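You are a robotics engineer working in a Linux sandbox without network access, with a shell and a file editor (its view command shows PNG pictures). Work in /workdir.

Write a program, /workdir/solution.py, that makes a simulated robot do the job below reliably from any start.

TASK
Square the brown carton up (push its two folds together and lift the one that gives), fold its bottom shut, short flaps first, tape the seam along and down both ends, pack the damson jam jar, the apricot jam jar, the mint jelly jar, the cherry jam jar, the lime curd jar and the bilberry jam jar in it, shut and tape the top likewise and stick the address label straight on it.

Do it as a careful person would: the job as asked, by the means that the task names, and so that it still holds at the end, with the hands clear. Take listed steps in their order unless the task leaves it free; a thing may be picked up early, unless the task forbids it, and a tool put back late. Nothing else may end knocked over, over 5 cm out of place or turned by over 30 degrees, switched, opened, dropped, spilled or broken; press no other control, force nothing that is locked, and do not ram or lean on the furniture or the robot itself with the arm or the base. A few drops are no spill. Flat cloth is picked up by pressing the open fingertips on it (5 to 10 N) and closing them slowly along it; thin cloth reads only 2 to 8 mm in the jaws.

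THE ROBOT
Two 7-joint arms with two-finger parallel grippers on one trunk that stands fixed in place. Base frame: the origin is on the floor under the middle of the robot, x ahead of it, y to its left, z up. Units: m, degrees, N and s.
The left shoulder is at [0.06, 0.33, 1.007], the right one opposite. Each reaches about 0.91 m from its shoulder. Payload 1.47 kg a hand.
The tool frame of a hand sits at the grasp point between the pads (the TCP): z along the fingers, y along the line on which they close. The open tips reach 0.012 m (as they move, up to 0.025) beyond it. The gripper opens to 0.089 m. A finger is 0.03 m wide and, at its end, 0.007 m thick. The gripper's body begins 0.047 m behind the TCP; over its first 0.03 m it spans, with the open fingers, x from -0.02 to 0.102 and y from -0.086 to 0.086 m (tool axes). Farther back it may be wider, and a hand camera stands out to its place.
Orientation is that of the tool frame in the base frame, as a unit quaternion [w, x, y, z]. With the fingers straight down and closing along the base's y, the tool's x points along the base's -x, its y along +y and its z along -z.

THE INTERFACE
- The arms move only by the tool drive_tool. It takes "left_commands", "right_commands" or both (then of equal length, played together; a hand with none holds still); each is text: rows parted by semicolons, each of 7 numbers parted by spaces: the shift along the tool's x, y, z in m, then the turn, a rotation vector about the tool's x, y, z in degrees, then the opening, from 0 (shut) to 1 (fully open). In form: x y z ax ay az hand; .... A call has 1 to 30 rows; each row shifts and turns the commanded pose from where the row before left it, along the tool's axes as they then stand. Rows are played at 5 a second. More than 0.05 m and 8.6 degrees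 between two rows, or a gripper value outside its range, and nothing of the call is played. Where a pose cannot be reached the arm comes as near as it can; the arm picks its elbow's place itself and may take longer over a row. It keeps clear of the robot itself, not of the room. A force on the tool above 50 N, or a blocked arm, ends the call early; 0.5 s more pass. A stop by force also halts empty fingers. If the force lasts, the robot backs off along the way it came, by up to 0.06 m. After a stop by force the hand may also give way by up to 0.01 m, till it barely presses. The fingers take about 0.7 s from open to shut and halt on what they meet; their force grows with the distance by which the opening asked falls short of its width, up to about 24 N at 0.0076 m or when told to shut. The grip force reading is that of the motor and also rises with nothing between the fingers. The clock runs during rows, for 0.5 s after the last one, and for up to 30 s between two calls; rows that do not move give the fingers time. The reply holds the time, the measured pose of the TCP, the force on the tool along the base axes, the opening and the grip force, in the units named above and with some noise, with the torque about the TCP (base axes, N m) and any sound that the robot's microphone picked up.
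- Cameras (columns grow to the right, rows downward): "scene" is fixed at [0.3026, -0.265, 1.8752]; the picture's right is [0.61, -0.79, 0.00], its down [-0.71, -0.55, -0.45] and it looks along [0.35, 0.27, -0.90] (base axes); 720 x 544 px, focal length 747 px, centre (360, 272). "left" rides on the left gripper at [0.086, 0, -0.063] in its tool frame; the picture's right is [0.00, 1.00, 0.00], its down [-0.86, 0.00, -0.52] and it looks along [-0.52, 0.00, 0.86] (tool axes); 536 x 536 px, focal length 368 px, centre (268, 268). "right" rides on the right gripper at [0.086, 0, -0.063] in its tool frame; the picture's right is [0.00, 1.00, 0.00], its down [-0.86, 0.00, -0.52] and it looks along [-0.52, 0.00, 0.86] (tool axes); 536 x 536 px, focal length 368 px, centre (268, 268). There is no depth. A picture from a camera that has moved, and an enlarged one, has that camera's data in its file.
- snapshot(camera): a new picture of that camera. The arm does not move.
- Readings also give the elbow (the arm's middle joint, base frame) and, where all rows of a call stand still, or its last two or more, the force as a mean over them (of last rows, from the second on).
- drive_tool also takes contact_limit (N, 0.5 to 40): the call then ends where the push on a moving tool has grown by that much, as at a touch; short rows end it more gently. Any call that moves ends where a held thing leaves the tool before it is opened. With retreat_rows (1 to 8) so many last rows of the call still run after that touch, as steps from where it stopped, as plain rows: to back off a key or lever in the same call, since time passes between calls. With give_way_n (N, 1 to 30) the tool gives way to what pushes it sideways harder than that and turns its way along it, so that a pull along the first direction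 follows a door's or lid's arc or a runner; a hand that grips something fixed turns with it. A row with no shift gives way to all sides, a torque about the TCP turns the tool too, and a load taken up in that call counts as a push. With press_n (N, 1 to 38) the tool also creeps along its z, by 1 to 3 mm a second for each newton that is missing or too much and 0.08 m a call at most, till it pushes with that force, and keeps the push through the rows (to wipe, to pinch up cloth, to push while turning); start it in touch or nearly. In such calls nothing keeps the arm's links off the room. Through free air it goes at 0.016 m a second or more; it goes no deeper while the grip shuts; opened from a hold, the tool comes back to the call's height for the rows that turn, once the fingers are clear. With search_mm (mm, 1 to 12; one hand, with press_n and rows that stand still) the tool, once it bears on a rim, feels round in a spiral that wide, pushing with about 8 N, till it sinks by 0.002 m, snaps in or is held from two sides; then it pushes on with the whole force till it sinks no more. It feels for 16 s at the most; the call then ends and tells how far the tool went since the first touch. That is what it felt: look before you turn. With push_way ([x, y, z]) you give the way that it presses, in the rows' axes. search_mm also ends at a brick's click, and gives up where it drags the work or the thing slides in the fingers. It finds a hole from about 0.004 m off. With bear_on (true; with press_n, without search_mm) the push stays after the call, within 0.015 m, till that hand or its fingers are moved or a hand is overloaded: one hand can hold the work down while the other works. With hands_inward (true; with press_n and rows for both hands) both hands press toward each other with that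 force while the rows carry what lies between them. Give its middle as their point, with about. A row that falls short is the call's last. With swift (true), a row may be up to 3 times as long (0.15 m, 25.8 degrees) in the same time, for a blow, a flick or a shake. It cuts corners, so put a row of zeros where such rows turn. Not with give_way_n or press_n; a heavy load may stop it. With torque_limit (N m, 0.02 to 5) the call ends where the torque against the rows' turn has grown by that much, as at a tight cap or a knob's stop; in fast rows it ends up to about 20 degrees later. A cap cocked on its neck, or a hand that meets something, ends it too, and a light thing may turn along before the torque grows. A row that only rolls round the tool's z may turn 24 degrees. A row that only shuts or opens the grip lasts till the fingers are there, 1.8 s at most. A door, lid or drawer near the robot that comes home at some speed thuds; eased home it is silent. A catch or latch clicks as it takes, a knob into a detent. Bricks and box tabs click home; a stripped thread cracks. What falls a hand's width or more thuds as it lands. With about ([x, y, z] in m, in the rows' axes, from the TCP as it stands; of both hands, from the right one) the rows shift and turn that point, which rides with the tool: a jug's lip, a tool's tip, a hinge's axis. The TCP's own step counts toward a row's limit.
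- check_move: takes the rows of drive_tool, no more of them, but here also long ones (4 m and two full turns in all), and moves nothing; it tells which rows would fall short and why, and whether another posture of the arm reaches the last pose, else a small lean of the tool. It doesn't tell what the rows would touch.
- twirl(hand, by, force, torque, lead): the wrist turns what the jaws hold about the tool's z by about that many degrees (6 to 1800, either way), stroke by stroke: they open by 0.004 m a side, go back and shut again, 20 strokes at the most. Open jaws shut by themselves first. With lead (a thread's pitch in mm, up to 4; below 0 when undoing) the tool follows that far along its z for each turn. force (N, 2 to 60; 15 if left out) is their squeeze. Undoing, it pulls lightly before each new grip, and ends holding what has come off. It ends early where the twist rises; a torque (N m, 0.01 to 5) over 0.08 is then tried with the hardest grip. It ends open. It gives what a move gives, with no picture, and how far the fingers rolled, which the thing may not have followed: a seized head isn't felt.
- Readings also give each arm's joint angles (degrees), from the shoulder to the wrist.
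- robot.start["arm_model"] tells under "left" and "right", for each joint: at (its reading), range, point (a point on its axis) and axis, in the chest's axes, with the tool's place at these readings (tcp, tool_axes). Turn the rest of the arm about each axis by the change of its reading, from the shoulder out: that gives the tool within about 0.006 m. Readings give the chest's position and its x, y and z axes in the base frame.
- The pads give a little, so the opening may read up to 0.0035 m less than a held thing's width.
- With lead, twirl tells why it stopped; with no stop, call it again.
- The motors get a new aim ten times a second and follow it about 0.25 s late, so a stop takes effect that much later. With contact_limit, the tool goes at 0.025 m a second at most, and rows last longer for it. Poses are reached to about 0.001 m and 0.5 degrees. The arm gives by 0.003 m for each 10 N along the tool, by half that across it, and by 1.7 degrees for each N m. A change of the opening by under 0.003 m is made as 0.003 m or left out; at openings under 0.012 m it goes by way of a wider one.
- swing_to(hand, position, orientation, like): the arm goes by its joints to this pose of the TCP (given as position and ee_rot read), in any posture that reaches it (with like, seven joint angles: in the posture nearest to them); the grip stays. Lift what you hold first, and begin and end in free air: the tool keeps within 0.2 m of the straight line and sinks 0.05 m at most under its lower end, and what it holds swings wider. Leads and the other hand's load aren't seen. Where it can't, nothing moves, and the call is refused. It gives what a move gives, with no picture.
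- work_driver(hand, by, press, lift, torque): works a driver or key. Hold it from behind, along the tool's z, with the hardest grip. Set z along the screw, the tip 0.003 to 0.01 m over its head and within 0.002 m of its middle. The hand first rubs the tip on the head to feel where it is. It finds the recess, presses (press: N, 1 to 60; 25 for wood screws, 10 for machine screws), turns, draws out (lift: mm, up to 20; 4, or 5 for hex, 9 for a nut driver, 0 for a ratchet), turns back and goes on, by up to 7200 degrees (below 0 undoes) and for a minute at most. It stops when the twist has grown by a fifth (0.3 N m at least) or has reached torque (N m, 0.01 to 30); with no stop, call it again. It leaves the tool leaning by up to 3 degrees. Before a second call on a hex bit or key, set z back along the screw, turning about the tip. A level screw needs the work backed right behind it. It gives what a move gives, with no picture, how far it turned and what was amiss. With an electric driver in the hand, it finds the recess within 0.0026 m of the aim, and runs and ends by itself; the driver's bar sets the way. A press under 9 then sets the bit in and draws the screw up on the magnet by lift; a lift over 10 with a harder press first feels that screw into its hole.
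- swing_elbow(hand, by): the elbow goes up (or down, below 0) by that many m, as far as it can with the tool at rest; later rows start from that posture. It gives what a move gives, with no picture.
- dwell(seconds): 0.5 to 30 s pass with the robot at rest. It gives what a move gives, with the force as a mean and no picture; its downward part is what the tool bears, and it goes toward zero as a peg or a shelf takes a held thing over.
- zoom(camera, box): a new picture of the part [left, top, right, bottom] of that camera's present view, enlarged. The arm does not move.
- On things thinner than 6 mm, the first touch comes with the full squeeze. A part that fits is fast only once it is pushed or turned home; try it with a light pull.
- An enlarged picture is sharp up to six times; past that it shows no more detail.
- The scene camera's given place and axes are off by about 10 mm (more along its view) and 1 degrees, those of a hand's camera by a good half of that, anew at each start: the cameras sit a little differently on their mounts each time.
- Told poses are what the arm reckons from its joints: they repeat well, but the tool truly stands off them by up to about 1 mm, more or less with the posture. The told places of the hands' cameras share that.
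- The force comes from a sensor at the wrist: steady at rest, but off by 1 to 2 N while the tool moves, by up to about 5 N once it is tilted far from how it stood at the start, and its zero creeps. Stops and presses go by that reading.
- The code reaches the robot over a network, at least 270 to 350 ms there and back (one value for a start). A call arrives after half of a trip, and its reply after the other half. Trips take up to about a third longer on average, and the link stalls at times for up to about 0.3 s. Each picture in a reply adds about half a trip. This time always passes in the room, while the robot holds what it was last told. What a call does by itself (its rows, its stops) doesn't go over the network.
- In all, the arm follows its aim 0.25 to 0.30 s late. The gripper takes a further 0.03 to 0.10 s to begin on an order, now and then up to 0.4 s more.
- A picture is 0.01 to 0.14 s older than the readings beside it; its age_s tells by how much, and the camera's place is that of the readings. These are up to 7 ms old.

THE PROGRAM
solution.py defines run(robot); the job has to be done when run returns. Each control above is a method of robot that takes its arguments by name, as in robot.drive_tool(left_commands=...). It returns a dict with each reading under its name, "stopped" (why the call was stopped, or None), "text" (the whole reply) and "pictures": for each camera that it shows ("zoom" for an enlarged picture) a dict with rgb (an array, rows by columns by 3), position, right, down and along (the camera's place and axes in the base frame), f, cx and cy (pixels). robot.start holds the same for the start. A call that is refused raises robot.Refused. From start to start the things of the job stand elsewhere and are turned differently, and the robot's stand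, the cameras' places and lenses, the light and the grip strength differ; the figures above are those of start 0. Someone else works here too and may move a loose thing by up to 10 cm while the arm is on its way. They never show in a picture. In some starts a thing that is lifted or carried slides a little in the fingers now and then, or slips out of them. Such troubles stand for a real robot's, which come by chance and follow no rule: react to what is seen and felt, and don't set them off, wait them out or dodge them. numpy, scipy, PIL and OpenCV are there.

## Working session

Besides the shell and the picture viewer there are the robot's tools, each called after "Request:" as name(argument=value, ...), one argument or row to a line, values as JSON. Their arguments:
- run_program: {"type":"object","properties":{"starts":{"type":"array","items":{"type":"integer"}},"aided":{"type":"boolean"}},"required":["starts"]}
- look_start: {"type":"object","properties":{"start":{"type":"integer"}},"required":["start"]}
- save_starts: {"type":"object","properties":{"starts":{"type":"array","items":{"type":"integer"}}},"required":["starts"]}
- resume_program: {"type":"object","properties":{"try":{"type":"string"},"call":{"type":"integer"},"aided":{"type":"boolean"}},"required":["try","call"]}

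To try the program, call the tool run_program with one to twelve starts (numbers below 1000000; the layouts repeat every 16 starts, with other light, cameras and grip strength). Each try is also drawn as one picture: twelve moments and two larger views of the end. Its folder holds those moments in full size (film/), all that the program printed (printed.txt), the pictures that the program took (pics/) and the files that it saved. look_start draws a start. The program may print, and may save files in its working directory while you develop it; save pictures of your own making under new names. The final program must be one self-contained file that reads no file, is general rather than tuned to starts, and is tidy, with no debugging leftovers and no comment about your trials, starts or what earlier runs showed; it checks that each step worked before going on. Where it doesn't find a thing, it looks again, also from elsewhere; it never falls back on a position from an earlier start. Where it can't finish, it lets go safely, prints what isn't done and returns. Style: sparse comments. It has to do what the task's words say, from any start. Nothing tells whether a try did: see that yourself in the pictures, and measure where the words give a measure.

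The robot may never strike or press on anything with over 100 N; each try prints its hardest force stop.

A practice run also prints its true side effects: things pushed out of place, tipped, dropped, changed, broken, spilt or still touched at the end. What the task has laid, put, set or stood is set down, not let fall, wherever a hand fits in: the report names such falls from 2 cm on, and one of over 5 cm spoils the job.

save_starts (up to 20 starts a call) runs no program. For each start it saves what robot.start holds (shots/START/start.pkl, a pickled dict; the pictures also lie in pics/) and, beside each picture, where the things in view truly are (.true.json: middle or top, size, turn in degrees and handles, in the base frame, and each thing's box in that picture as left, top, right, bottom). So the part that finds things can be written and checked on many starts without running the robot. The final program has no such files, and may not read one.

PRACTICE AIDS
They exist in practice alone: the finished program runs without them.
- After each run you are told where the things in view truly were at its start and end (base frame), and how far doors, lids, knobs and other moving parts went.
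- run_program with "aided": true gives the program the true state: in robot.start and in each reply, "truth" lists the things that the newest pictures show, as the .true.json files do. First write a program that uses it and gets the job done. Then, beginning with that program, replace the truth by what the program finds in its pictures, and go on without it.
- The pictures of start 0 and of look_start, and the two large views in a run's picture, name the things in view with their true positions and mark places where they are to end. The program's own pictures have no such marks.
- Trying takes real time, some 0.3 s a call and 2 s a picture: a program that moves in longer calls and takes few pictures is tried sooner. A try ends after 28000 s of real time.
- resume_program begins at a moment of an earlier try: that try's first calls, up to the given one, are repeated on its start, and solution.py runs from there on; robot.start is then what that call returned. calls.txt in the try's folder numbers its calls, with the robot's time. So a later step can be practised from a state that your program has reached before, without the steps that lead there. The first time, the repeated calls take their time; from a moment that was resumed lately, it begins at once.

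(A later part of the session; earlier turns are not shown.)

```bash
cd /workdir/dev; cat p2_job.py
```

```text
JAR_WIDTH = 0.05
JAR_GRIP = 0.8
LEANS = (0, 15, 30, 45)
SLOTS = [(u, v) for u in (-0.042, 0.042) for v in (-0.056, 0, 0.056)]
PACKED_LID = LID + 0.008
ON_FLAPS, UPRIGHT, LYING = 0.876, 0.7925, 0.828
WORK_YAW = -15
GUN_GRIP = A([-0.203, 0.032, 0.769])
HANDLE_WIDTH = 0.022
ROLLER = A([0.203, 0.032, 0])
ROLLER_RADIUS = 0.0125
TAIL = 0.007
ROUNDS = 8
FEEDER_TOP = 0.816
LABEL_END = A([0.04, 0.04, HIGH])


def seat(pose, z, turn=np.eye(3)):
    """A function that takes a goal from a thing's own frame into the base frame."""
    axes = rot(Z, pose[2]) @ turn
    return lambda p, R, opening=None: (level(pose, z) + axes @ p, axes @ R, opening)


def pair(at, goals):
    return {h: at(*goal) for h, goal in goals.items()}


def moved(goal, by):
    return (goal[0] + by, *goal[1:])


def backed(goal, distance):
    return moved(goal, -distance * goal[1][:, 2])


def block(low, high, pitch=0.015):
    grids = [np.linspace(a, b, 2 + int((b - a) / pitch)) for a, b in zip(low, high)]
    return np.stack(np.meshgrid(*grids), -1).reshape(-1, 3)


def drum(top, radius):
    rim = ring(int(500 * radius)) * radius
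    return top + np.concatenate([rim - depth * Z for depth in (0, 0.02, 0.04)] + [0.6 * rim[::2], 0.2 * rim[::6]])


def hand_distance(points, goals):
    """How near a hand comes to each of the points on its way through the goals."""
    nearest = np.full(len(points), np.inf)
    for p, R, opening in goals:
        w = opening * STROKE / 2
        boxes = A([[[-0.016, w, -0.012], [0.016, w + 0.008, tip(opening)]], [[-0.016, w, -0.03], [0.016, w + 0.022, -0.012]],
                   [[-0.02, 0, -0.06], [0.02, w + 0.04, -0.03]], [[-0.04, 0, -0.3], [0.04, 0.05, -0.047]],
                   [[-0.057, 0, -0.121], [0, 0.03, -0.081]], [[0, 0, -0.095], [0.107, 0.045, -0.06]]])
        seen = (points - p) @ R
        seen[:, 1] = abs(seen[:, 1])
        outside = np.maximum(np.maximum(boxes[:, None, 0] - seen, seen - boxes[:, None, 1]), 0)
        nearest = np.minimum(nearest, norm(outside, axis=-1).min(0))
    return nearest


def clearance(points, goals):
    return hand_distance(points, goals).min(initial=1.0)


def rectangle_distance(points, pose, half):
    seen = (points - level(pose, 0)) @ rot(Z, pose[2])
    return norm(np.maximum(abs(seen[..., :2]) - half, 0), axis=-1)


def fold_grips(angle, squeeze):
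    """The hands at the two folds of a carton that has opened by angle, measured from the left fold."""
    reach = tip(0.5)
    fold = A([0, -0.24 - 0.17 * cos(angle), 0.002 + 0.17 * sin(angle)])
    R = rot(X, np.degrees(np.arctan2(fold[2] - 0.004, -fold[1])) * -1) @ hanging(-90)
    right = fold - R @ [squeeze - 0.015, 0, reach - 0.006 - 0.01 * min(1, angle / 60)]
    lean = 0.9 * max(0, angle - 45)
    L = rot(X, -lean) @ hanging(-90)
    height = 0.0025 + 0.03 * sin(lean)
    inward = squeeze + ((height - 0.004) * cos(angle) / sin(angle) if lean else 0)
    return {'left': (A([0, -inward, height]) - L @ [0.015, 0, reach], L, 0.5), 'right': (right, R, 0.5)}


def squaring(flat, advance, x):
    """The hands' goals that open the flat carton and bring it straight, and where it lies on the way."""
    start = np.r_[place([[0, 0.205, 0]], flat)[0, :2], flat[2]]
    end = A([x, flat[1] + 0.205 - advance, 0])
    steps, covered = [], []
    for angle in np.r_[2:16:1.2, 16:30:2.4, 30:105:3.7]:
        fold = start + (end - start) * (cos(2) - cos(angle)) / (cos(2) - cos(104))
        steps.append(pair(seat(fold, TABLE), fold_grips(angle, np.interp(angle, [16, 30, 60, 90], [0.014, 0.01, 0.004, 0.001]))))
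        half = 0.12 + 0.085 * max(0, cos(angle))
        covered.append((np.r_[place([[0, -half, 0]], fold)[0, :2], fold[2]], (0.137, half)))
    return pair(seat(start, TABLE), fold_grips(2, -0.007)), steps, covered, end


def clasp(half, height, tilt, squeeze, camera):
    """Fingertips on the walls at y = +-half, the hands leaning toward z by tilt and their cameras toward camera * z."""
    corner = 0.012 * np.sign(tilt)
    goals = {}
    for h, s in SIDE.items():
        R = frame(-s * cos(tilt) * Y - sin(tilt) * Z, camera * Z)
        goals[h] = A([0, s * (half + 0.004 - squeeze), height + corner]) - R @ [corner * camera, 0, tip(0.3) - 0.004], R, 0.3
    return goals


def flap_pinches(angle, opening, leans, beyond=0.0):
    """The hands at the edges of the long flaps, which stand outward by angle."""
    goals = {}
    for (h, s), lean in zip(SIDE.items(), leans):
        edge = A([0, s * 0.087, 0.0505]) + rot(X, -s * angle) @ [0, 0, 0.0865 + beyond]
        goals[h] = edge, rot(X, -s * min(angle, 66)) @ rot(Y, -lean) @ hanging(0), opening
    return goals


def on_flap(outward, along, angle, radius):
    """Place and normal on the outside of a flap that is folded in by angle."""
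    hinge = outward * (0.121 if outward[0] else 0.087) + Z * (0.047 if outward[0] else 0.0505)
    normal = outward * cos(angle) + Z * sin(angle)
    return hinge + along + radius * (Z * cos(angle) - outward * sin(angle)) + 0.002 * normal, normal


def short_flap_pushes(angle, gap=0.0):
    """The open left hand pushes the far flap, and ends astride both; the right one pushes the near flap."""
    L = rot(Y, -25 * max(0, 1 - angle / 80)) @ rot(X, -22) @ hanging(-90)
    p = touch(*on_flap(X, 0.022 * Y, angle, 0.0745), L, 0, gap)[0] + 0.013 * L[:, 2] + STROKE / 2 * L[:, 1]
    R = rot(Z, 15) @ rot(Y, -55) @ hanging(0)
    return {'left': (p, L, 1.0), 'right': touch(*on_flap(-X, 0.015 * Y, angle, 0.055), R, 0, gap)}


def long_flap_push(h, angle, gap=0.0):
    s = SIDE[h]
    return touch(*on_flap(s * Y, -0.02 * X, angle, 0.07), rot(X, -55 * s) @ hanging(0), 0, gap)


def fallen_grips():
    """Grips across a fallen jar, and whether the hand leans over the lid far enough to stand the jar up."""
    righting = [(A([0.012, 0, 0.006]), rot(Y, lean) @ hanging(roll)) for lean, roll in ((30, 0), (20, 0), (50, 180))]
    plain = [(R @ [0, 0, -0.012], R) for side in (0, -15, 15) for lean in (0, -20, 20, -40) for roll in (0, 180)
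             for R in [rot(X, side) @ rot(Y, lean * cos(roll)) @ hanging(roll)]]
    return [((*grip, 0.75), k < len(righting)) for k, grip in enumerate(righting + plain)]


def gun_grip(gun, tipped=0.0):
    """The hand on the gun, which lies flat or is tipped up over its roller, up to a share of 1."""
    turn = rot(Z, -25 * tipped) @ rot(Y, 25 * tipped) @ rot(X, 50 * tipped)
    return seat(gun, TABLE + 0.005 * tipped ** 2, turn)(GUN_GRIP - TABLE * Z, hanging(0))[:2]


class Roller:
    """Leads the tape gun's roller round the carton. A step is a place (u, z) on its outline,
    the way the outline faces there (0 at the far end, 90 on top) and the gun's tilt."""

    def __init__(self, arms, carton, height):
        self.arms, self.at, self.axes = arms, seat(carton, height), rot(Z, carton[2])
        self.offset, self.idle = np.zeros(3), np.zeros(3)
        self.step, self.torn = None, False
        # Held level and on edge, the gun rests on a finger and can't twist out of the grip.
        self.beside = seat(carton, 0.95)(A([0.05, -0.27, 0]), frame(Y, X))

    def goal(self, u, z, facing, tilt, push=0.0, gap=0.0):
        """The hand's goal for a step, allowing for how the arm gives under the push."""
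        normal = A([cos(facing), 0, sin(facing)])
        R = frame(Y, A([sin(tilt), 0, -cos(tilt)]))
        give = push * (0.00065 * normal + 0.00135 * (normal @ R[:, 1]) * R[:, 1])
        return self.at(A([u, 0, z]) + (ROLLER_RADIUS + gap) * normal - give + self.offset - R @ ROLLER, R)

    def come(self):
        self.step = LONG, 0.1, 0, 12
        over = self.goal(*self.step, gap=0.02)
        self.arms.go({'right': [self.arms.within_reach('right', *goal[:2]) for goal in (moved(over, A([-0.05, -0.2, 0.02])), over)]}, hold=1)

    def roll(self, *steps, push=6.0):
        """Rolls through the steps, then corrects the way by the push that is felt. Tells that push."""
        self.step = _, _, facing, tilt = steps[-1]
        self.arms.go({'right': [self.goal(*step, push) for step in steps]}, step=0.008, turn=4, hold=2)
        normal = A([cos(facing), 0, sin(facing)])
        felt = (self.arms.force('right') - self.idle) @ self.axes @ normal
        self.offset += normal * np.clip(felt - push, -5, 5) * (0.00065 + 0.00135 * cos(facing - tilt) ** 2) * 0.8
        return felt

    def bear(self, step, push):
        """Feels for the carton till the roller pushes on it."""
        for _ in range(6):
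            felt = self.roll(step, push=push)
            if felt > 0.8 * push:
                return
        if felt < 0.4 * push:
            raise Snag('the roller does not meet the carton')

    def climb(self):
        """Sticks the tape to the far end and takes it up onto the top."""
        self.arms.move('right', *self.goal(LONG, TAIL, 0, 8, gap=0.018), hold=3)
        self.idle = self.arms.force('right')
        self.arms.heard.clear()
        self.roll((LONG, TAIL, 0, 6), push=1.5)
        self.bear((LONG, TAIL, 0, 6), 6)
        self.roll((LONG, 0.025, 0, 6))
        if 'rip' not in self.arms.heard:
            raise Snag('the tape does not stick')
        self.roll(*[(LONG, HIGH, facing, 6) for facing in (0, 30, 60)])
        self.roll((LONG, HIGH, 90, 6), (0.106, HIGH, 90, 6))
        self.bear((0.1, HIGH, 90, 6), 6)
        self.roll((0.06, HIGH, 90, 10))

    def descend(self):
        """Takes the tape down the near end, and tips the gun till its blade cuts."""
        # A hard push would lock the roller on the corner, so it goes round lightly.
        corner = [(-0.118, HIGH, 90, 63, 5), (-0.12, HIGH, 115, 65, 4), (-LONG, 0.049, 145, 67, 2.5),
                  (-LONG, 0.049, 175, 68, 1), (-LONG, 0.042, 180, 68, 1)]
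        self.arms.go({'right': [self.goal(*step) for step in corner]}, step=0.008, turn=4)
        self.bear((-LONG, 0.042, 180, 68), 5)
        self.roll((-LONG, 0.02, 180, 68), push=5)
        self.torn = 'snap' in self.arms.heard
        self.roll((-LONG, TAIL, 180, 68), push=5)
        self.arms.heard.clear()
        self.arms.go({'right': [self.goal(-LONG, TAIL, 180, tilt, push) for tilt, push in ((62, 3), (56, 2), (50, 1), (44, 1), (38, 1))]})
        for z, tilt, push in ((TAIL, 34, 1), (TAIL, 31, 1), (0.009, 30, 3), (0.012, 28, 5)):
            self.step = -LONG, z, 180, tilt
            self.arms.move('right', *self.goal(*self.step, push), turn=5, hold=1)
            if self.arms.heard[-1:] == ['snap']:
                return
        raise Snag('the tape is not cut')

    def leave(self):
        way = [self.beside]
        if self.step:
            u, _, facing, tilt = self.step
            away = self.goal(u, 0.13, facing, tilt, gap=0.03)
            way[:0] = self.goal(*self.step, gap=0.025), away, moved(away, A([-0.8 * u, -0.2, 0]))
        self.arms.go({'right': [self.arms.within_reach('right', *goal[:2]) for goal in way]})


class Job:
    def __init__(self, robot):
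        self.arms = Arms(robot)
        self.mounts = {h: np.zeros(6) for h in SIDE}
        self.jars, self.packed = {}, {}
        self.work = self.gun = self.gun_home = self.label = self.carton = self.height = None
        self.state = 'flat'
        self.retries = 0

    # Looking

    def view(self, h):
        return View(self.arms.snap(h), h, self.arms.gap(h), self.mounts[h])

    def aside(self, h):
        """Shifts the cameras' places for a second look."""
        return A([(0, 0, 0), (0.03, 0.04 * SIDE[h], 0), (-0.04, -0.02 * SIDE[h], 0.02)][self.retries % 3])

    def look_round(self):
        """Pictures of the whole table, from four places for each hand."""
        self.arms.rest()
        ways = {}
        for h, s in SIDE.items():
            ways[h] = [viewpoint(self.aside(h) + [0.56, 0.42 * s, 1.22], [0.6, 0.33 * s, TABLE], -s * Y),
                       viewpoint(self.aside(h) + [0.46, 0.25 * s, 1.27], [0.53, 0.25 * s, TABLE], X),
                       viewpoint(self.aside(h) + [0.52, 0.44 * s, 1.2], [0.58, 0.55 * s, TABLE], s * Y),
                       viewpoint(self.aside(h) + [0.54, 0.16 * s, 1.2], [0.6, 0.26 * s, TABLE], s * Y)][::s]
        views = []
        for k in range(4):
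            self.arms.go({h: [(*ways[h][k], 1.0)] for h in SIDE}, hold=1)
            views += [self.view(h) for h in SIDE]
        self.arms.rest()
        return views

    def look_down(self, h, target, top, height=0.3):
        eye = target + height * Z + self.aside(h)
        while not self.arms.reaches(h, *viewpoint(eye, target, top)):
            eye = eye + 0.02 * unit(level(self.arms.shoulder[h] - eye, 0))
        self.arms.move(h, *viewpoint(eye, target, top), 1.0, hold=1)
        return self.view(h)

    def look_at_carton(self):
        middle = level(self.carton, self.height)
        goals = {h: viewpoint(middle + [-0.12, 0.24 * s, 0.3] + self.aside(h), middle, Z) for h, s in SIDE.items()}
        self.arms.go({h: [self.arms.raised(h, goal[0][2]), (*goal, 1.0)] for h, goal in goals.items()}, hold=1)
        return [self.view(h) for h in SIDE]

    def find_carton(self):
        """Finds the carton in the state that it should be in. Gives the pictures."""
        for _ in range(3):
            views = self.look_at_carton()
            if self.state == 'tube':
                pose, fit = find_tube(views, self.carton)
            else:
                outline = box_outline(self.state, self.height)
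                pose, fit = max((outline.fit(views, self.carton, *span) for span in ((0.02, 6), (0.12, 20))), key=lambda f: f[1])
            if fit < 0.38:
                raise Snag('the carton is not to be seen as it should be')
            shift, self.carton = norm((pose - self.carton)[:2]), pose
            if shift < 0.04:
                break
        return views

    def name_jars(self, views):
        """Gives each jar that is not packed yet the place of the lid that matches its colour best. Tells whether all have one."""
        groups = gather([lid for view in views for lid in find_lids(view)], 0.02)
        groups = [g for g in groups if all(norm(g[0][0] - p) > 0.03 for p in self.packed.values())]
        names = [name for name in JARS if name not in self.packed]
        costs = A([[mismatch(name, [hue for _, hue in g]) + 10 / len(g) for g in groups] for name in names]).reshape(len(names), len(groups))
        self.jars = {names[i]: np.median([c for c, _ in groups[k]], 0) for i, k in zip(*linear_sum_assignment(costs))}
        return len(self.jars) == len(names)

    def follow_jars(self, view):
        """Notes where the jars in a picture stand now. Tells their names."""
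        lids = [lid for lid in find_lids(view) if all(norm(lid[0] - p) > 0.03 for p in self.packed.values())]
        names = list(self.jars)
        costs = A([[mismatch(name, [hue]) + 300 * norm(c - self.jars[name]) for c, hue in lids] for name in names])
        seen = {names[i]: lids[k][0] for i, k in zip(*linear_sum_assignment(np.minimum(costs, 50))) if costs[i, k] < 50}
        self.jars.update(seen)
        return list(seen)

    def calibrate(self, views):
< truncated lines 317-649 >
...rton, A([self.work[0] - 0.025, 0.03, 0])
        lying = lambda squeeze, lift=0.0, tilt=28: pair(seat(start, LYING + lift), clasp(0.122, 0, tilt, squeeze, 1))
        standing = lambda squeeze, lift=0.0: pair(seat(end, ON_FLAPS + lift, rot(Y, 90)), clasp(0.122, 0, 0, squeeze, 1))
        arms.rest()
        arms.both([lying(-0.03, 0.16), lying(-0.03, 0.02), lying(-0.02)])
        arms.both([lying(0.005)], step=0.008, hold=2)
        arms.check_clasp(3)
        arms.both([lying(0.005, 0.12, 15)], step=0.02)
        arms.both([pair(seat(start + k * (end - start), LYING + 0.12, rot(Y, 90 * k)), clasp(0.122, 0, 15 * (1 - k), 0.005, 1))
                   for k in np.linspace(0, 1, 16)[1:]])
        arms.both([standing(0.005, 0.012)], step=0.02)
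        arms.both([standing(0.005, 0.001)], step=0.004, hold=1)
        arms.both([standing(-0.02)], step=0.008)
        arms.both([standing(-0.04, 0.05), standing(-0.06, 0.2)])
        self.carton, self.height, self.state = end - [0, 0, 90], ON_FLAPS, 'open'

    def bend(self, action, before, after):
        """Brings the flaps from one state into the next, and checks that they stay so."""
        if self.state == before:
            self.arms.rest()
            action()
            self.state = after
        views = self.find_carton()
        self.state = max((after, before), key=lambda state: box_outline(state, self.height).fit(views, self.carton, 0.004, 1)[1])
        if self.state == before:
            raise Snag('the flaps have sprung back')

    def spread_flaps(self):
        """Takes the long flaps, brings the carton to the work place by them, and bends them outward."""
        arms = self.arms
        start = self.carton
        astray = norm((start - self.work)[:2]) > 0.015 or abs(start[2] - WORK_YAW) > 5
        end = self.work if astray else start
        leans = (30, -8 if start[2] < -50 else 10)
        at = seat(start, self.height)
        above = pair(at, flap_pinches(0, 0.6, leans, 0.06))
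        arms.both([{h: moved(goal, A([0, 0.12 * SIDE[h], 0.02])) for h, goal in above.items()}, above])
        arms.both([pair(at, flap_pinches(0, 0.6, leans))], step=0.02)
        if astray:
            arms.both([pair(at, flap_pinches(0, 0, leans))], hold=4)
            arms.both([pair(seat(start + k * (end - start), self.height + 0.012), flap_pinches(0, 0, leans)) for k in np.linspace(0, 1, 16)])
            at = seat(end, self.height)
            arms.both([pair(at, flap_pinches(0, 0, leans))], step=0.006, hold=1)
        arms.both([pair(at, flap_pinches(angle, 0.15, leans)) for angle in np.r_[0, 0, 0:76:6.25, 75:34:-8]])
        arms.both([pair(at, flap_pinches(35, 0.5, leans, beyond)) for beyond in (0, 0, 0.06)], step=0.02)
        self.carton = end

    def fold(self):
        """Folds the short flaps in and the long ones over them."""
        arms = self.arms
        at = seat(self.carton, self.height)
        near = lambda goal, *by: at(*moved(goal, A(by)))
        ready = short_flap_pushes(0, 0.02)
        arms.both([{'left': near(ready['left'], -0.03, 0.1, 0.07), 'right': near(ready['right'], -0.02, -0.12, 0.12)},
                   {'left': near(ready['left'], 0, 0, 0.05), 'right': near(ready['right'], -0.02, 0, 0.04)}, pair(at, ready)])
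        arms.both([pair(at, short_flap_pushes(angle)) for angle in np.linspace(0, 97, 14)], hold=1)
        held = short_flap_pushes(97)
        long = lambda h, *angles: [at(*long_flap_push(h, angle)) for angle in angles]
        first, second = long_flap_push('right', -38, 0.02), long_flap_push('left', -38, 0.02)
        arms.go({'right': [near(held['right'], -0.06, 0, 0.04), near((held['right'][0], first[1]), -0.08, -0.22, 0.06),
                           near(first, 0, -0.04, 0.01), at(*first)] + long('right', *range(-35, 81, 10), 80)})
        arms.go({'left': [at(*backed(held['left'], 0.12)), near(second, 0, 0.05, 0.13), near(second, 0, 0.04, 0.01), at(*second)],
                 'right': long('right', 80, 90, 93, 93)})
        arms.go({'left': long('left', *range(-35, 86, 10), 92)}, hold=1)
        arms.go({h: long(h, 80, 70, 60, 50, 40, 30) + [near(long_flap_push(h, 30), 0, 0.08 * s, 0.08)] for h, s in SIDE.items()})

    def turn_over(self):
        arms = self.arms
        start, end = self.carton, self.work
        lifted = 0.94

        def grasp(k, z, squeeze):
            """The hands after share k of the half turn, with the gripped point at height z."""
            pose, turn = start + k * (end - start), rot(Y, -180 * k)
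            return pair(seat(pose, z, turn), clasp(WIDE, 0, 40 * (1 - 2 * k), squeeze, -1))
        low, high = ON_FLAPS - 0.02, UPRIGHT + 0.02
        arms.both([grasp(0, 1.05, -0.08), grasp(0, low + 0.03, -0.025), grasp(0, low, -0.02)])
        arms.both([grasp(0, low, 0.005)], step=0.008, hold=2)
        arms.check_clasp(3)
        arms.both([grasp(0, lifted, 0.005)], step=0.02)
        arms.both([grasp(k, lifted, 0.005) for k in np.linspace(0, 1, 30)[1:]])
        arms.both([grasp(1, high + 0.015, 0.005)], step=0.02)
        arms.both([grasp(1, high, 0.005)], step=0.004, hold=1)
        arms.both([grasp(1, high, -0.02)], step=0.008)
        arms.both([grasp(1, high + 0.04, -0.03), grasp(1, 1.0, -0.07)])
        self.carton, self.height, self.state = end, UPRIGHT, 'open'

    # Taping

    def spot_gun(self):
        """Looks at the tape gun from close by, and from higher up if it is not where it was."""
        for height in (0.3, 0.45, 0.3, 0.3):
            seen = find_gun([self.look_down('right', place([[-0.16, 0.032, 0.78]], self.gun)[0], heading(self.gun[2]), height)])
            if seen is not None:
                shift, self.gun = norm((seen - self.gun)[:2]), seen
                if shift < 0.02 and height < 0.4:
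                    return
        raise Snag('the tape gun is not where it was')

    def fetch_gun(self):
        """Brings the gun back to its place from beyond the upright hand's reach."""
        leaning = lambda gun: (gun_grip(gun)[0], rot(Z, gun[2]) @ rot(Y, -28) @ hanging(0), 0.6)
        self.arms.move('right', *backed(leaning(self.gun), 0.12))
        self.lift('right', leaning(self.gun), HANDLE_WIDTH)
        self.put('right', leaning(self.gun_home)[:2], 0.88)
        self.gun = self.gun_home

    def take_gun(self):
        """Lifts the tape gun. Gives a function that checks that it still sits in the fingers as it was gripped."""
        arms = self.arms
        self.spot_gun()
        if self.gun_home is None:
            self.gun_home = self.gun
        elif not all(arms.reaches('right', *moved(gun_grip(self.gun, k), 0.08 * Z)) for k in (0, 1)):
            self.fetch_gun()
            self.spot_gun()
        goal = *gun_grip(self.gun), 0.6
        arms.move('right', *backed(goal, 0.12))
        self.close_on('right', goal, HANDLE_WIDTH)
        view = self.view('right')
        gauge = hub_gauge(view, self.gun)
        rim = gauge(view)
        if np.ptp(np.sort(rim)[1:-1]) > 0.005:
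            raise Snag('the tape gun is held in the wrong place')
        # Lifted flat, the gun's weight can twist it in the grip. So the table bears it till it is tipped up.
        arms.go({'right': [gun_grip(self.gun, k) for k in np.linspace(0, 1, 15)[1:]] + [moved(gun_grip(self.gun, 1), 0.08 * Z)]}, step=0.02)

        def check_seat():
            if np.sort(abs(gauge(self.view('right')) - rim))[-2] > 0.003:
                raise Snag('the tape gun has slid in the fingers')
        return check_seat

    def lay_gun_back(self):
        self.gun = self.gun_home
        self.arms.go({'right': [moved(gun_grip(self.gun, k), up * Z) for k, up in ((1, 0.09), (1, 0.03), (0.6, 0.03), (0.3, 0.03))]})
        self.leave('right', gun_grip(self.gun))

    def tape(self):
        """The left hand holds the flaps down while the right one rolls the tape up the far end, along and down."""
        arms = self.arms
        arms.rest()
        roller = Roller(arms, self.carton, self.height)
        front, side = rot(Y, -35) @ hanging(0), rot(X, -35) @ hanging(-90)
        hold = lambda u, R, opening, gap: roller.at(*touch(A([u, 0, HIGH]), Z, R, opening, gap))
        aside = 0.15 * roller.axes[:, 1]
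        check_seat = self.take_gun()
        try:
            arms.move('right', *roller.beside, hold=1)
            check_seat()
            arms.move('left', *hold(-0.06, front, 1, 0.11))
            arms.go({'left': [hold(-0.06, front, o, gap) for o, gap in ((1, 0.06), (0.9, 0.03), (0.6, 0.01), (0.4, -0.006))]}, step=0.008)
            roller.come()
            check_seat()
            roller.climb()
            self.state = 'shut'
            arms.go({'left': [hold(-0.07, front, 0.4, 0.04), moved(hold(-0.07, front, 0.5, 0.06), aside), moved(hold(0.02, side, 0.5, 0.06), aside)]})
            roller.roll((-0.02, HIGH, 90, 35))
            roller.roll((-0.095, HIGH, 90, 57))
            arms.go({'left': [hold(0.02, side, 0.5, gap) for gap in (0.04, 0.01, 0.002, -0.007)]}, hold=1)
            roller.descend()
        finally:
            if 'right' in arms.holding:
                roller.leave()
                self.lay_gun_back()
        arms.go({'left': [hold(0.02, side, 0.5, 0.02), moved(hold(0.02, side, 0.5, 0.12), aside)]})
        arms.rest()
        if taped_share(self.find_carton(), self.carton, self.height + HIGH) < 0.9 or roller.torn:
            raise Snag('the tape does not cover the seam')

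    # The label

    def thumb(self, along, gap):
        """The shut right hand on the label, so far from its far end."""
        return seat(self.carton, self.height)(*touch(LABEL_END - along * X, Z, rot(X, 20) @ hanging(0), 0, gap))

    def press_label(self, along):
        arms = self.arms
        arms.go({'right': [self.thumb(along, gap) for gap in (0.03, 0.015, 0.006)]}, hold=1)
        if not arms.move('right', *self.thumb(along, -0.012), step=0.0015, contact_limit=4):
            raise Snag('the carton is not under the label')
        arms.move('right', *arms.shifted('right', -0.002 * Z))

    def lay_label(self):
        """Takes the label by its overhanging third and lays it on the carton, far end first."""
        arms = self.arms
        arms.rest()
        seen, whiteness = find_label([self.look_down('left', level(self.label, FEEDER_TOP), X, 0.26)])
        if whiteness < 0.9:
            raise Snag('the label is not where it was')
        self.label = seen
        tab = rot(Y, 32)

        def pinch(hinge, swing, opening=None):
            """The hand on the label's near third, whose crease lies at hinge."""
            R = tab @ rot(Z, swing) @ frame(X, Y)
            return hinge - 0.021 * tab[:, 0] - tip(0) * R[:, 2], R, opening
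        feeder, crease = seat(self.label, FEEDER_TOP), -0.019 * X
        peeling = [crease + [-0.02, 0, 0.02], crease + [-0.07, 0, 0.05], crease + [-0.07, 0, 0.17]]
        for swing in (0, 20, -20, 40, -40, 55):
            way = [feeder(*pinch(hinge, swing)) for hinge in [crease - 0.05 * X] + peeling]
            if min(norm(arms.stretch('left', *goal[:2])) for goal in way) > 0.25:
                break
        self.travel('left', feeder(*pinch(crease + [-0.05, 0, 0.01], swing, 0.6)), 0.93)
        arms.move('left', *feeder(*pinch(crease, swing)), step=0.01)
        arms.move('left', opening=0, hold=4)
        arms.go({'left': way[1:]}, step=0.012)
        at = seat(self.carton, self.height)
        laying = lambda angle, lift=0.0: at(*pinch(LABEL_END + 0.076 * A([-cos(angle), 0, sin(angle)]) + lift * Z, swing))
        self.travel('left', laying(63, 0.025), 1.0, hold=2)
        arms.go({'left': [laying(63, -0.002)] + [laying(angle) for angle in range(58, 0, -7)]}, step=0.008, hold=1)
        self.travel('right', moved(self.thumb(0.02, 0.04), -0.1 * Y), 0.95)
        self.press_label(0.02)
        arms.move('left', opening=0.14, hold=3)
        end, back = arms.aim['left'][0], -rot(Z, self.carton[2]) @ tab[:, 0]
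        arms.move('left', end + 0.03 * back, step=0.005)
        with suppress(Short):
            arms.go({'left': [(end + 0.06 * back,), (end + 0.06 * back + [0.04, 0.2, 0.1], hanging(90))]})

    def seen_label(self):
        """The label's pose, if it lies on the carton."""
        middle = seat(self.carton, self.height)(LABEL_END - 0.057 * X, np.eye(3))[0]
        self.arms.rest()
        seen, whiteness = find_label([self.look_down('left', middle, X)], middle[2], middle)
        self.arms.rest()
        return seen if whiteness > 0.9 else None

    def stick_label(self):
        arms = self.arms
        laid = self.retries and self.seen_label() is not None
        if not laid:
            self.lay_label()
        for along in (0.057, 0.095) + (0.02,) * bool(laid):
            arms.move('right', *arms.shifted('right', 0.03 * Z))
            self.press_label(along)
        arms.move('right', *arms.shifted('right', 0.08 * Z))
        seen = self.seen_label()
        if seen is None or abs(wrap(seen[2] - self.carton[2], 180)) > 8:
            raise Snag('the label does not lie straight on the carton')

    # The whole job

    def let_go(self):
        """Puts back what the hands hold and takes them out of the way."""
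        arms = self.arms
        idle = [h for h in SIDE if h not in arms.holding]
        if idle:
            arms.go({h: [(None, None, min(1, arms.gap(h) / STROKE + 0.15))] for h in idle}, hold=3)
            with suppress(Short):
                arms.go({h: [arms.within_reach(h, *moved(backed(arms.aim[h], 0.04), up * Z)) for up in (0, 0.08)] for h in idle}, step=0.02)
        for h in list(arms.holding):
            self.put(h, arms.taken[h], 1.05)
        arms.rest()

    def attempt(self, step):
        """Does a step. After a snag it lets go, looks at everything afresh and tries again."""
        for self.retries in range(ROUNDS):
            try:
                if self.retries:
                    self.let_go()
                    if step != self.survey:
                        self.survey()
                return step()
            except (Snag, self.arms.robot.Refused) as snag:
                print('At %.0f s: %s.' % (self.arms.last['clock'], snag))
        raise Snag('it did not work out in %d attempts' % ROUNDS)

    def steps(self):
        spread, fold = partial(self.bend, self.spread_flaps, 'open', 'spread'), partial(self.bend, self.fold, 'spread', 'folded')
        jobs = {'square the carton up': [self.survey, self.square, self.find_carton],
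                'fold the bottom shut': [self.stand_up, self.find_carton, spread, fold],
                'tape the bottom': [self.tape],
                'turn the carton over': [self.turn_over, self.find_carton, spread],
                **{'pack the %s jar' % name: [partial(self.pack, name)] for name in JARS},
                'shut the top': [self.check_packing, fold],
                'tape the top': [self.tape],
                'stick the label on': [self.stick_label]}
        return [(name, step) for name, steps in jobs.items() for step in steps]
```

```bash
cd /workdir/dev; cat p0_core.py p4_run.py
```

```text
"""Erects a carton, packs six jars in it, tapes it shut and labels it."""
import colorsys
import re
from contextlib import suppress
from functools import partial

import cv2
import numpy as np
from scipy import ndimage
from scipy.optimize import least_squares, linear_sum_assignment
from scipy.spatial import KDTree
from scipy.spatial.transform import Rotation

A = np.array
norm = np.linalg.norm
X, Y, Z = np.eye(3)
SIDE = {'left': 1, 'right': -1}
TABLE = 0.74
STROKE = 0.0888
WRIST = 0.247
REACH = 0.685
CAMERA = A([0.086, 0, -0.063])
GAZE = A([-0.5174, 0, 0.8557])


class Snag(Exception):
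    """A step did not work out."""


class Short(Snag):
    """An arm could not follow its way to the end."""


def unit(v):
    return A(v, float) / norm(v)


def cos(deg):
    return np.cos(np.radians(deg))


def sin(deg):
    return np.sin(np.radians(deg))


def wrap(deg, period=360):
    return (deg + period / 2) % period - period / 2


def heading(deg):
    return A([cos(deg), sin(deg), 0])


def azimuth(v):
    return np.degrees(np.arctan2(v[1], v[0]))


def level(p, z):
    return A([p[0], p[1], z])


def rot(axis, deg):
    return Rotation.from_rotvec(unit(axis) * deg, degrees=True).as_matrix()


def turn_between(R, S):
    return Rotation.from_matrix(R.T @ S).as_rotvec(degrees=True)


def frame(z, x):
    """Tool axes as columns, from the fingers' direction and the camera's side."""
    z = unit(z)
    x = unit(x - z * (x @ z))
    return np.column_stack([x, np.cross(z, x), z])


def hanging(roll, tilt=(0, 0, 0)):
    """Tool axes with the fingers down and the camera toward roll, then tilted by a rotation vector."""
    return Rotation.from_rotvec(tilt, degrees=True).as_matrix() @ frame(-Z, heading(roll))


def tilt_and_roll(R):
    axis = np.cross(-Z, R[:, 2])
    tilt = axis / (norm(axis) + 1e-12) * np.degrees(np.arctan2(norm(axis), -R[2, 2]))
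    return tilt, azimuth(Rotation.from_rotvec(-tilt, degrees=True).apply(R[:, 0]))


def tip(opening):
    """How far the fingertips reach beyond the TCP."""
    return np.interp(opening, [0, 0.25, 0.5, 0.75, 1], [0.025, 0.0248, 0.0235, 0.019, 0.012])


def touch(point, normal, R, opening=0.0, gap=0.0):
    """Goal that puts the fingertips on a surface."""
    reach = 0.012 * abs(R[:, 0] @ normal) + (opening * STROKE / 2 + 0.003) * abs(R[:, 1] @ normal) + 0.004
    return point - R[:, 2] * (tip(opening) - 0.004) + normal * (reach + gap), R, opening


def viewpoint(eye, target, top):
    """Goal that has the hand camera look from eye at target, with the picture's top toward top."""
    R = frame(A(target) - eye, top) @ frame(GAZE, X).T
    return eye - R @ CAMERA, R


class Arms:
    """Moves the hands through goals: (position, axes, opening), where None or nothing means unchanged."""

    def __init__(self, robot):
        self.robot = robot
        self.last = robot.start
        self.heard = []
        self.holding, self.taken = {}, {}
        self.shoulder = {h: A(self.last['chest position']) + [0.06, 0.33 * s, 0] for h, s in SIDE.items()}
        self.aim = {h: (*self.pose(h), min(1.0, self.gap(h) / STROKE)) for h in SIDE}

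    def call(self, name, **kw):
        reply = getattr(self.robot, name)(**kw)
        if 'left_position' in reply:
            self.last = reply
        for sounds in re.findall(r'heard: (.*)', reply['text']):
            self.heard += re.findall(r'\w+', sounds)
        return reply

    def pose(self, h):
        w, x, y, z = self.last[h + '_ee_rot']
        return A(self.last[h + '_position']), Rotation.from_quat([x, y, z, w]).as_matrix()

    def gap(self, h):
        return self.last[h + '_opening']

    def force(self, h):
        return A(self.last[h + '_wrist_force'])

    def stretch(self, h, p, R):
        return p - WRIST * R[:, 2] - self.shoulder[h]

    def reaches(self, h, p, R, *_):
        return norm(self.stretch(h, p, R)) < REACH

    def wound(self, h, p, R):
        """How far the camera is turned from the far side of the hand; the wrist's end stop lies opposite."""
        return wrap(tilt_and_roll(R)[1] - azimuth(self.stretch(h, p, R) + 0.1 * X))

    def within_reach(self, h, p, R, opening=None):
        """The goal, with the hand tipped toward its shoulder as far as it takes to reach it."""
        for _ in range(30):
            if self.reaches(h, p, R):
                break
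            R = rot(np.cross(R[:, 2], p - self.shoulder[h]), 2) @ R
        return p, R, opening

    def swivel(self, h, start, goal):
        """Axes along a leg; wide turns go the way round that keeps the wrist off its end stop."""
        turn = turn_between(start[1], goal[1])
        if norm(turn) < 45:
            return lambda t: start[1] @ Rotation.from_rotvec(t * turn, degrees=True).as_matrix()
        ends = []
        for p, R, _ in (start, goal):
            wound = self.wound(h, p, R)
            joint = SIDE[h] * self.last[h + '_joint angles'][6]
            if R is start[1] and norm(turn_between(R, self.pose(h)[1])) < 5 and abs(wound - joint) > 270:
                wound += 360 * np.sign(joint)
            ends.append(np.r_[azimuth(self.stretch(h, p, R) + 0.1 * X) + wound, tilt_and_roll(R)[0]])
        mix = lambda t: ends[0] + t * (ends[1] - ends[0])
        return lambda t: hanging(mix(t)[0], mix(t)[1:])

    def trace(self, goals, step, turn):
        """Cuts the way into rows, drawing the wrist in where a turn would carry it out of reach."""
        poses = {h: [self.aim[h]] for h in goals}
        for k in range(max(map(len, goals.values()))):
            legs, rows = {}, 1
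            for h, way in goals.items():
                start = poses[h][-1]
                wanted = (*way[k], None, None, None) if k < len(way) else (None,) * 3
                goal = [a if b is None else b for a, b in zip(start, wanted)]
                axes = self.swivel(h, start, goal)
                swept = 10 * max(norm(turn_between(axes(t), axes(t + 0.1))) for t in (0, 0.45, 0.9))
                rows = max(rows, int(np.ceil(max(norm(goal[0] - start[0]) / step, swept / turn) - 1e-3)))
                legs[h] = start, goal, axes
            for h, (start, goal, axes) in legs.items():
                most = max(REACH - 0.01, *(norm(self.stretch(h, p, R)) for p, R, _ in (start, goal)))
                for t in np.arange(1, rows + 1) / rows:
                    p, R = start[0] + t * (goal[0] - start[0]), axes(t)
                    out = self.stretch(h, p, R)
                    poses[h].append((p - out * max(0, 1 - most / norm(out)), R, start[2] + t * (goal[2] - start[2])))
        return poses

    def go(self, goals, step=0.04, turn=8.0, hold=0, **options):
        """Plays the hands' lists of goals together. Tells whether a touch ended the move."""
        poses = self.trace(goals, step, turn)
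        for way in poses.values():
            way += [way[-1]] * hold
        total = len(way) - 1
        for first in range(0, total, 30):
            rows = {h + '_commands': ';'.join(map(self.row, way[first:first + 30], way[first + 1:])) for h, way in poses.items()}
            reply = self.call('drive_tool', **rows, **options)
            stopped = reply['stopped']
            at = re.search(r'stopped in row (\d+)', reply['text'])
            done = min(first + (int(at[1]) if at else 30), total)
            self.aim.update({h: way[done] for h, way in poses.items()})
            if not stopped and 'out of reach' not in reply['text']:
                self.check_holds()
                continue
            # Any stop takes the push off both hands.
            pushing = {h: [aim] for h, aim in self.aim.items() if h not in poses and norm(aim[0] - self.pose(h)[0]) > 0.003}
            self.aim = {h: (*self.pose(h), aim[2]) for h, aim in self.aim.items()}
            self.check_holds()
            if not stopped:
                raise Short('a hand did not reach its goal')
            if 'left the tool' in stopped:
                rest = {h: way[done:] for h, way in poses.items()}
                return self.go({**pushing, **rest}, min(0.045, max(step, 0.01) * 1.1), 8.3, **options)
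            if 'contact_limit' not in options:
                raise Snag(stopped)
            if pushing:
                self.go(pushing)
            return True
        return False

    def check_holds(self):
        for h, width in self.holding.items():
            if self.gap(h) < width - 0.008:
                del self.holding[h]
                raise Snag('a thing slipped out of the %s hand' % h)

    @staticmethod
    def row(a, b):
        return ' '.join('%.5f' % v for v in (*a[1].T @ (b[0] - a[0]), *turn_between(a[1], b[1]), b[2]))

    def move(self, h, p=None, R=None, opening=None, **options):
        return self.go({h: [(p, R, opening)]}, **options)

    def both(self, steps, **options):
        return self.go({h: [s[h] for s in steps] for h in SIDE}, **options)

    def shifted(self, h, by):
        return (self.aim[h][0] + by,)

    def raised(self, h, z):
        """Goal straight above the hand, no lower than z."""
        p, R, _ = self.aim[h]
        return self.within_reach(h, level(p, max(p[2], z)), R)

    def squeeze(self):
        """How hard the hands push toward each other."""
        across = unit(level(self.aim['left'][0] - self.aim['right'][0], 0))
        return min(s * self.force(h) @ across for h, s in SIDE.items())

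    def check_clasp(self, least):
        if self.squeeze() < least:
            raise Snag('the carton is not between the hands')

    def snap(self, camera):
        return self.call('snapshot', camera=camera)['pictures'][camera]

    def grip(self, h, width):
        self.move(h, opening=max(0, width - 0.016) / STROKE, hold=4)
        if abs(self.gap(h) - width) > 0.005:
            raise Snag('the %s hand missed its grip' % h)
        self.holding[h], self.taken[h] = width, self.aim[h][:2]

    def release(self, h, gap):
        self.holding.pop(h, None)
        self.move(h, opening=gap / STROKE, hold=3)

    def swing(self, h, p, R):
        """Takes the arm to the pose by its joints, which also unwinds it."""
        x, y, z, w = Rotation.from_matrix(R).as_quat()
        with suppress(self.robot.Refused):
            self.call('swing_to', hand=h, position=p.tolist(), orientation=[w, x, y, z], like=[0, 0, 0, 110, 0, 70, 0])
            self.aim[h] = (*self.pose(h), self.aim[h][2])

    def rest(self):
        """Brings both hands to their resting places."""
        homes = {h: (A([0.42, 0.33 * s, 1.12]), hanging(0), 1.0) for h, s in SIDE.items()}
        away = lambda h: norm(self.aim[h][0] - homes[h][0]) > 0.003 or self.aim[h][2] < 1
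        for _ in range(3):
            for hands in (SIDE, ['left'], ['right']):
                if any(map(away, hands)):
                    with suppress(Short):
                        self.go({h: [self.raised(h, 1.08), homes[h]] for h in hands})
            for h in SIDE:
                if away(h) or abs(A(self.last[h + '_joint angles'])[[0, 2, 4]]).max() > 25:
                    self.swing(h, *homes[h][:2])
            if not any(map(away, SIDE)):
                return


def run(robot):
    job = Job(robot)
    steps = job.steps()
    for k, (_, step) in enumerate(steps):
        try:
            job.attempt(step)
        except Snag as snag:
            print('Stopped, as %s. Not done: %s.' % (snag, ', '.join(dict.fromkeys(name for name, _ in steps[k:]))))
            with suppress(Snag, robot.Refused):
                job.let_go()
            return
    print('The carton is packed, taped and labelled.')
```

```bash
cd /workdir/dev; sed -n 30,62p /workdir/runs/063_start128/log.txt | cut -c1-330; diff p2_job.py p2_job.v7; diff p0_core.py p0_core.v7; diff p1_vision.py p1_vision.v7
```

```text
t=1112 drive ['leave:1195', 'set_down:1185'] sim 2.6 wall 3.8 ('l', [0.42, 0.331, 1.12], [-0.2, 0.1, 0.1], 88.8) ('r', [0.616, -0.401, 0.771], [-0.8, -0.3, -1.8], 22.1) stopped in row 8 (right hand): the force on the tool changed by as much as was asked; the commanded pose now lies on the row's line, as far along as the tool got
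t=1115 drive ['leave:1196', 'release:264'] sim 2.7 wall 2.8 ('l', [0.42, 0.331, 1.12], [-0.3, 0.3, 0.0], 88.8) ('r', [0.617, -0.4, 0.771], [-0.1, -0.3, 0.2], 35.6) None
t=1117 drive ['put:1191', 'leave:1197'] sim 1.7 wall 1.7 ('l', [0.42, 0.331, 1.12], [-0.3, 0.3, -0.1], 88.8) ('r', [0.571, -0.398, 0.858], [-0.2, -0.4, 0.4], 35.6) None
t=1119 drive ['spot_gun:1455', 'look_down:987'] sim 2.0 wall 1.7 ('l', [0.42, 0.331, 1.12], [-0.5, 0.3, 0.0], 88.8) ('r', [0.622, -0.398, 0.982], [-0.1, -0.2, 0.2], 88.8) None
t=1119 snaps ['spot_gun:1455', 'look_down:988'] sim 0.0 wall 1.3 ('l', [0.42, 0.331, 1.12], [-0.5, 0.3, 0.0], 88.8) ('r', [0.622, -0.398, 0.982], [-0.1, -0.2, 0.2], 88.8) None
t=1121 drive ['tape:1508', 'take_gun:1480'] sim 2.4 wall 3.6 ('l', [0.42, 0.331, 1.12], [-0.6, 0.4, 0.1], 88.8) ('r', [0.619, -0.399, 0.889], [0.1, 0.0, 0.5], 53.5) None
t=1122 drive ['take_gun:1481', 'close_on:1170'] sim 1.4 wall 2.6 ('l', [0.42, 0.331, 1.12], [-0.4, 0.2, 0.0], 88.8) ('r', [0.619, -0.4, 0.824], [0.2, 0.1, 0.7], 53.5) None
t=1126 drive ['take_gun:1481', 'close_on:1171'] sim 3.2 wall 5.9 ('l', [0.42, 0.331, 1.12], [-0.3, 0.3, 0.0], 88.8) ('r', [0.618, -0.4, 0.769], [0.0, -0.2, 0.4], 53.5) None
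t=1128 drive ['close_on:1173', 'grip:257'] sim 2.3 wall 4.9 ('l', [0.42, 0.331, 1.12], [-0.3, 0.1, 0.1], 88.8) ('r', [0.618, -0.4, 0.769], [0.7, -0.8, 0.5], 22.1) None
t=1128 snaps ['tape:1508', 'take_gun:1482'] sim 0.0 wall 2.2 ('l', [0.42, 0.331, 1.12], [-0.3, 0.1, 0.1], 88.8) ('r', [0.618, -0.4, 0.769], [0.7, -0.8, 0.5], 22.1) None
t=1133 drive ['tape:1508', 'take_gun:1488'] sim 5.2 wall 11.3 ('l', [0.421, 0.331, 1.12], [-0.4, 0.1, 0.0], 88.8) ('r', [0.672, -0.364, 0.949], [-0.2, -0.3, -4.2], 21.6) None
t=1136 drive ['attempt:1624', 'tape:1510'] sim 2.4 wall 6.3 ('l', [0.421, 0.331, 1.12], [-0.3, 0.3, 0.0], 88.8) ('r', [0.578, -0.262, 0.95], [-0.3, -0.4, -3.5], 22.1) None
t=1136 snaps ['tape:1511', 'check_seat:1491'] sim 0.0 wall 1.5 ('l', [0.421, 0.331, 1.12], [-0.3, 0.3, 0.0], 88.8) ('r', [0.578, -0.262, 0.95], [-0.3, -0.4, -3.5], 22.1) None
t=1140 drive ['attempt:1624', 'tape:1512'] sim 4.1 wall 6.3 ('l', [0.536, 0.028, 0.972], [0.5, -0.1, -0.7], 88.8) ('r', [0.578, -0.262, 0.95], [-0.3, -0.3, -3.9], 22.1) None
t=1144 drive ['attempt:1624', 'tape:1513'] sim 4.1 wall 7.5 ('l', [0.53, 0.029, 0.873], [0.1, 1.1, 10.3], 36.4) ('r', [0.578, -0.262, 0.95], [-0.3, -0.3, -3.8], 22.1) None
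t=1148 drive ['tape:1514', 'come:886'] sim 3.8 wall 10.1 ('l', [0.53, 0.029, 0.876], [-0.6, 1.4, 4.6], 35.6) ('r', [0.694, -0.21, 1.116], [-0.2, -0.2, 0.3], 5.3) stopped in row 11 (right hand): the held thing left the tool; the commanded pose is now the measured one
t=1150 drive ['attempt:1621', 'let_go:1609'] sim 2.6 wall 6.7 ('l', [0.531, 0.027, 0.88], [0.8, -0.3, 5.0], 48.7) ('r', [0.694, -0.21, 1.116], [-0.2, -0.2, 0.2], 19.3) None
t=1153 drive ['attempt:1621', 'let_go:1611'] sim 3.0 wall 5.5 ('l', [0.509, 0.034, 0.986], [1.0, 0.0, -0.6], 48.7) ('r', [0.684, -0.248, 1.195], [-0.3, 0.0, 0.2], 19.3) None
t=1158 drive ['let_go:1614', 'rest:281'] sim 5.1 wall 5.0 ('l', [0.42, 0.33, 1.117], [-0.3, 0.3, 0.1], 88.5) ('r', [0.42, -0.33, 1.12], [0.0, -0.3, 0.1], 88.5) None
t=1161 swing ['rest:284', 'swing:270'] sim 2.6 wall 2.6 ('l', [0.42, 0.329, 1.117], [-0.4, 0.3, 0.2], 88.5) ('r', [0.42, -0.33, 1.12], [0.1, -0.5, 0.7], 88.5) None
t=1165 drive ['survey:1078', 'look_round:978'] sim 4.0 wall 3.8 ('l', [0.593, 0.473, 1.112], [-0.3, 1.3, 0.4], 88.5) ('r', [0.577, -0.172, 1.097], [0.0, -0.2, 0.2], 88.5) None
t=1165 snaps ['survey:1078', 'look_round:979'] sim 0.0 wall 1.3 ('l', [0.593, 0.473, 1.112], [-0.3, 1.3, 0.4], 88.5) ('r', [0.577, -0.172, 1.097], [0.0, -0.2, 0.2], 88.5) None
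t=1165 snaps ['survey:1078', 'look_round:979'] sim 0.0 wall 1.8 ('l', [0.593, 0.473, 1.112], [-0.3, 1.3, 0.4], 88.5) ('r', [0.577, -0.172, 1.097], [0.0, -0.2, 0.2], 88.5) None
t=1170 drive ['survey:1078', 'look_round:978'] sim 5.0 wall 6.3 ('l', [0.457, 0.282, 1.166], [0.9, -0.2, -0.6], 88.5) ('r', [0.555, -0.454, 1.095], [0.2, -0.3, 0.1], 88.5) None
t=1170 snaps ['survey:1078', 'look_round:979'] sim 0.0 wall 1.6 ('l', [0.457, 0.282, 1.166], [0.9, -0.2, -0.6], 88.5) ('r', [0.555, -0.454, 1.095], [0.2, -0.3, 0.1], 88.5) None
t=1170 snaps ['survey:1078', 'look_round:979'] sim 0.0 wall 1.8 ('l', [0.457, 0.282, 1.166], [0.9, -0.2, -0.6], 88.5) ('r', [0.555, -0.454, 1.095], [0.2, -0.3, 0.1], 88.5) None
t=1176 drive ['survey:1078', 'look_round:978'] sim 5.8 wall 6.6 ('l', [0.556, 0.454, 1.094], [-0.5, -0.8, -0.4], 88.5) ('r', [0.457, -0.283, 1.169], [0.2, -0.3, 0.1], 88.5) None
t=1176 snaps ['survey:1078', 'look_round:979'] sim 0.0 wall 1.1 ('l', [0.556, 0.454, 1.094], [-0.5, -0.8, -0.4], 88.5) ('r', [0.457, -0.283, 1.169], [0.2, -0.3, 0.1], 88.5) None
t=1176 snaps ['survey:1078', 'look_round:979'] sim 0.0 wall 1.3 ('l', [0.556, 0.454, 1.094], [-0.5, -0.8, -0.4], 88.5) ('r', [0.457, -0.283, 1.169], [0.2, -0.3, 0.1], 88.5) None
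t=1181 drive ['survey:1078', 'look_round:978'] sim 5.2 wall 7.7 ('l', [0.576, 0.171, 1.094], [-0.8, -0.6, -0.4], 88.5) ('r', [0.592, -0.473, 1.113], [0.2, -0.1, 0.2], 88.8) None
t=1181 snaps ['survey:1078', 'look_round:979'] sim 0.0 wall 1.5 ('l', [0.576, 0.171, 1.094], [-0.8, -0.6, -0.4], 88.5) ('r', [0.592, -0.473, 1.113], [0.2, -0.1, 0.2], 88.8) None
t=1181 snaps ['survey:1078', 'look_round:979'] sim 0.0 wall 1.7 ('l', [0.576, 0.171, 1.094], [-0.8, -0.6, -0.4], 88.5) ('r', [0.592, -0.473, 1.113], [0.2, -0.1, 0.2], 88.8) None
t=1187 drive ['look_round:980', 'rest:281'] sim 5.8 wall 8.3 ('l', [0.421, 0.329, 1.117], [-0.4, 0.2, -0.2], 88.5) ('r', [0.42, -0.33, 1.12], [0.0, -0.4, 0.3], 88.5) None
11d10
< HANDLE_WIDTH = 0.022
452c451
<         self.lift(h, moved(goal, self.jars[name] - spot), JAR_WIDTH)
---
>         self.take_jar(h, moved(goal, self.jars[name] - spot))
455c454
<     def close_on(self, h, goal, width):
---
>     def take_jar(self, h, goal):
458,462c457,458
<             raise Snag('something is in the way of the %s hand' % h)
<         self.arms.grip(h, width)
< 
<     def lift(self, h, goal, width):
<         self.close_on(h, goal, width)
---
>             raise Snag('something is in the way of a jar')
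>         self.arms.grip(h, JAR_WIDTH)
524c520
<                 self.lift(h, goal, JAR_WIDTH)
---
>                 self.take_jar(h, goal)
738,755d733
<     def spot_gun(self):
<         """Looks at the tape gun from close by, and from higher up if it is not where it was."""
<         for height in (0.3, 0.45, 0.3, 0.3):
<             seen = find_gun([self.look_down('right', place([[-0.16, 0.032, 0.78]], self.gun)[0], heading(self.gun[2]), height)])
<             if seen is not None:
<                 shift, self.gun = norm((seen - self.gun)[:2]), seen
<                 if shift < 0.02 and height < 0.4:
<                     return
<         raise Snag('the tape gun is not where it was')
< 
<     def fetch_gun(self):
<         """Brings the gun back to its place from beyond the upright hand's reach."""
<         leaning = lambda gun: (gun_grip(gun)[0], rot(Z, gun[2]) @ rot(Y, -28) @ hanging(0), 0.6)
<         self.arms.move('right', *backed(leaning(self.gun), 0.12))
<         self.lift('right', leaning(self.gun), HANDLE_WIDTH)
<         self.put('right', leaning(self.gun_home)[:2], 0.88)
<         self.gun = self.gun_home
< 
759,764c737,744
<         self.spot_gun()
<         if self.gun_home is None:
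<             self.gun_home = self.gun
<         elif not all(arms.reaches('right', *moved(gun_grip(self.gun, k), 0.08 * Z)) for k in (0, 1)):
<             self.fetch_gun()
<             self.spot_gun()
---
>         for _ in range(3):
>             view = self.look_down('right', place([[-0.16, 0.032, 0.78]], self.gun)[0], heading(self.gun[2]))
>             seen = find_gun([view])
>             if seen is None:
>                 raise Snag('the tape gun is not where it was')
>             shift, self.gun = norm((seen - self.gun)[:2]), seen
>             if shift < 0.02:
>                 break
766,767c746,750
<         arms.move('right', *backed(goal, 0.12))
<         self.close_on('right', goal, HANDLE_WIDTH)
---
>         arms.go({'right': [moved(goal, 0.12 * Z), moved(goal, 0.045 * Z)]})
>         if arms.move('right', *goal, contact_limit=6):
>             raise Snag('something is in the way of the tape gun')
>         arms.grip('right', 0.022)
>         self.gun_home = self.gun if self.gun_home is None else self.gun_home
```

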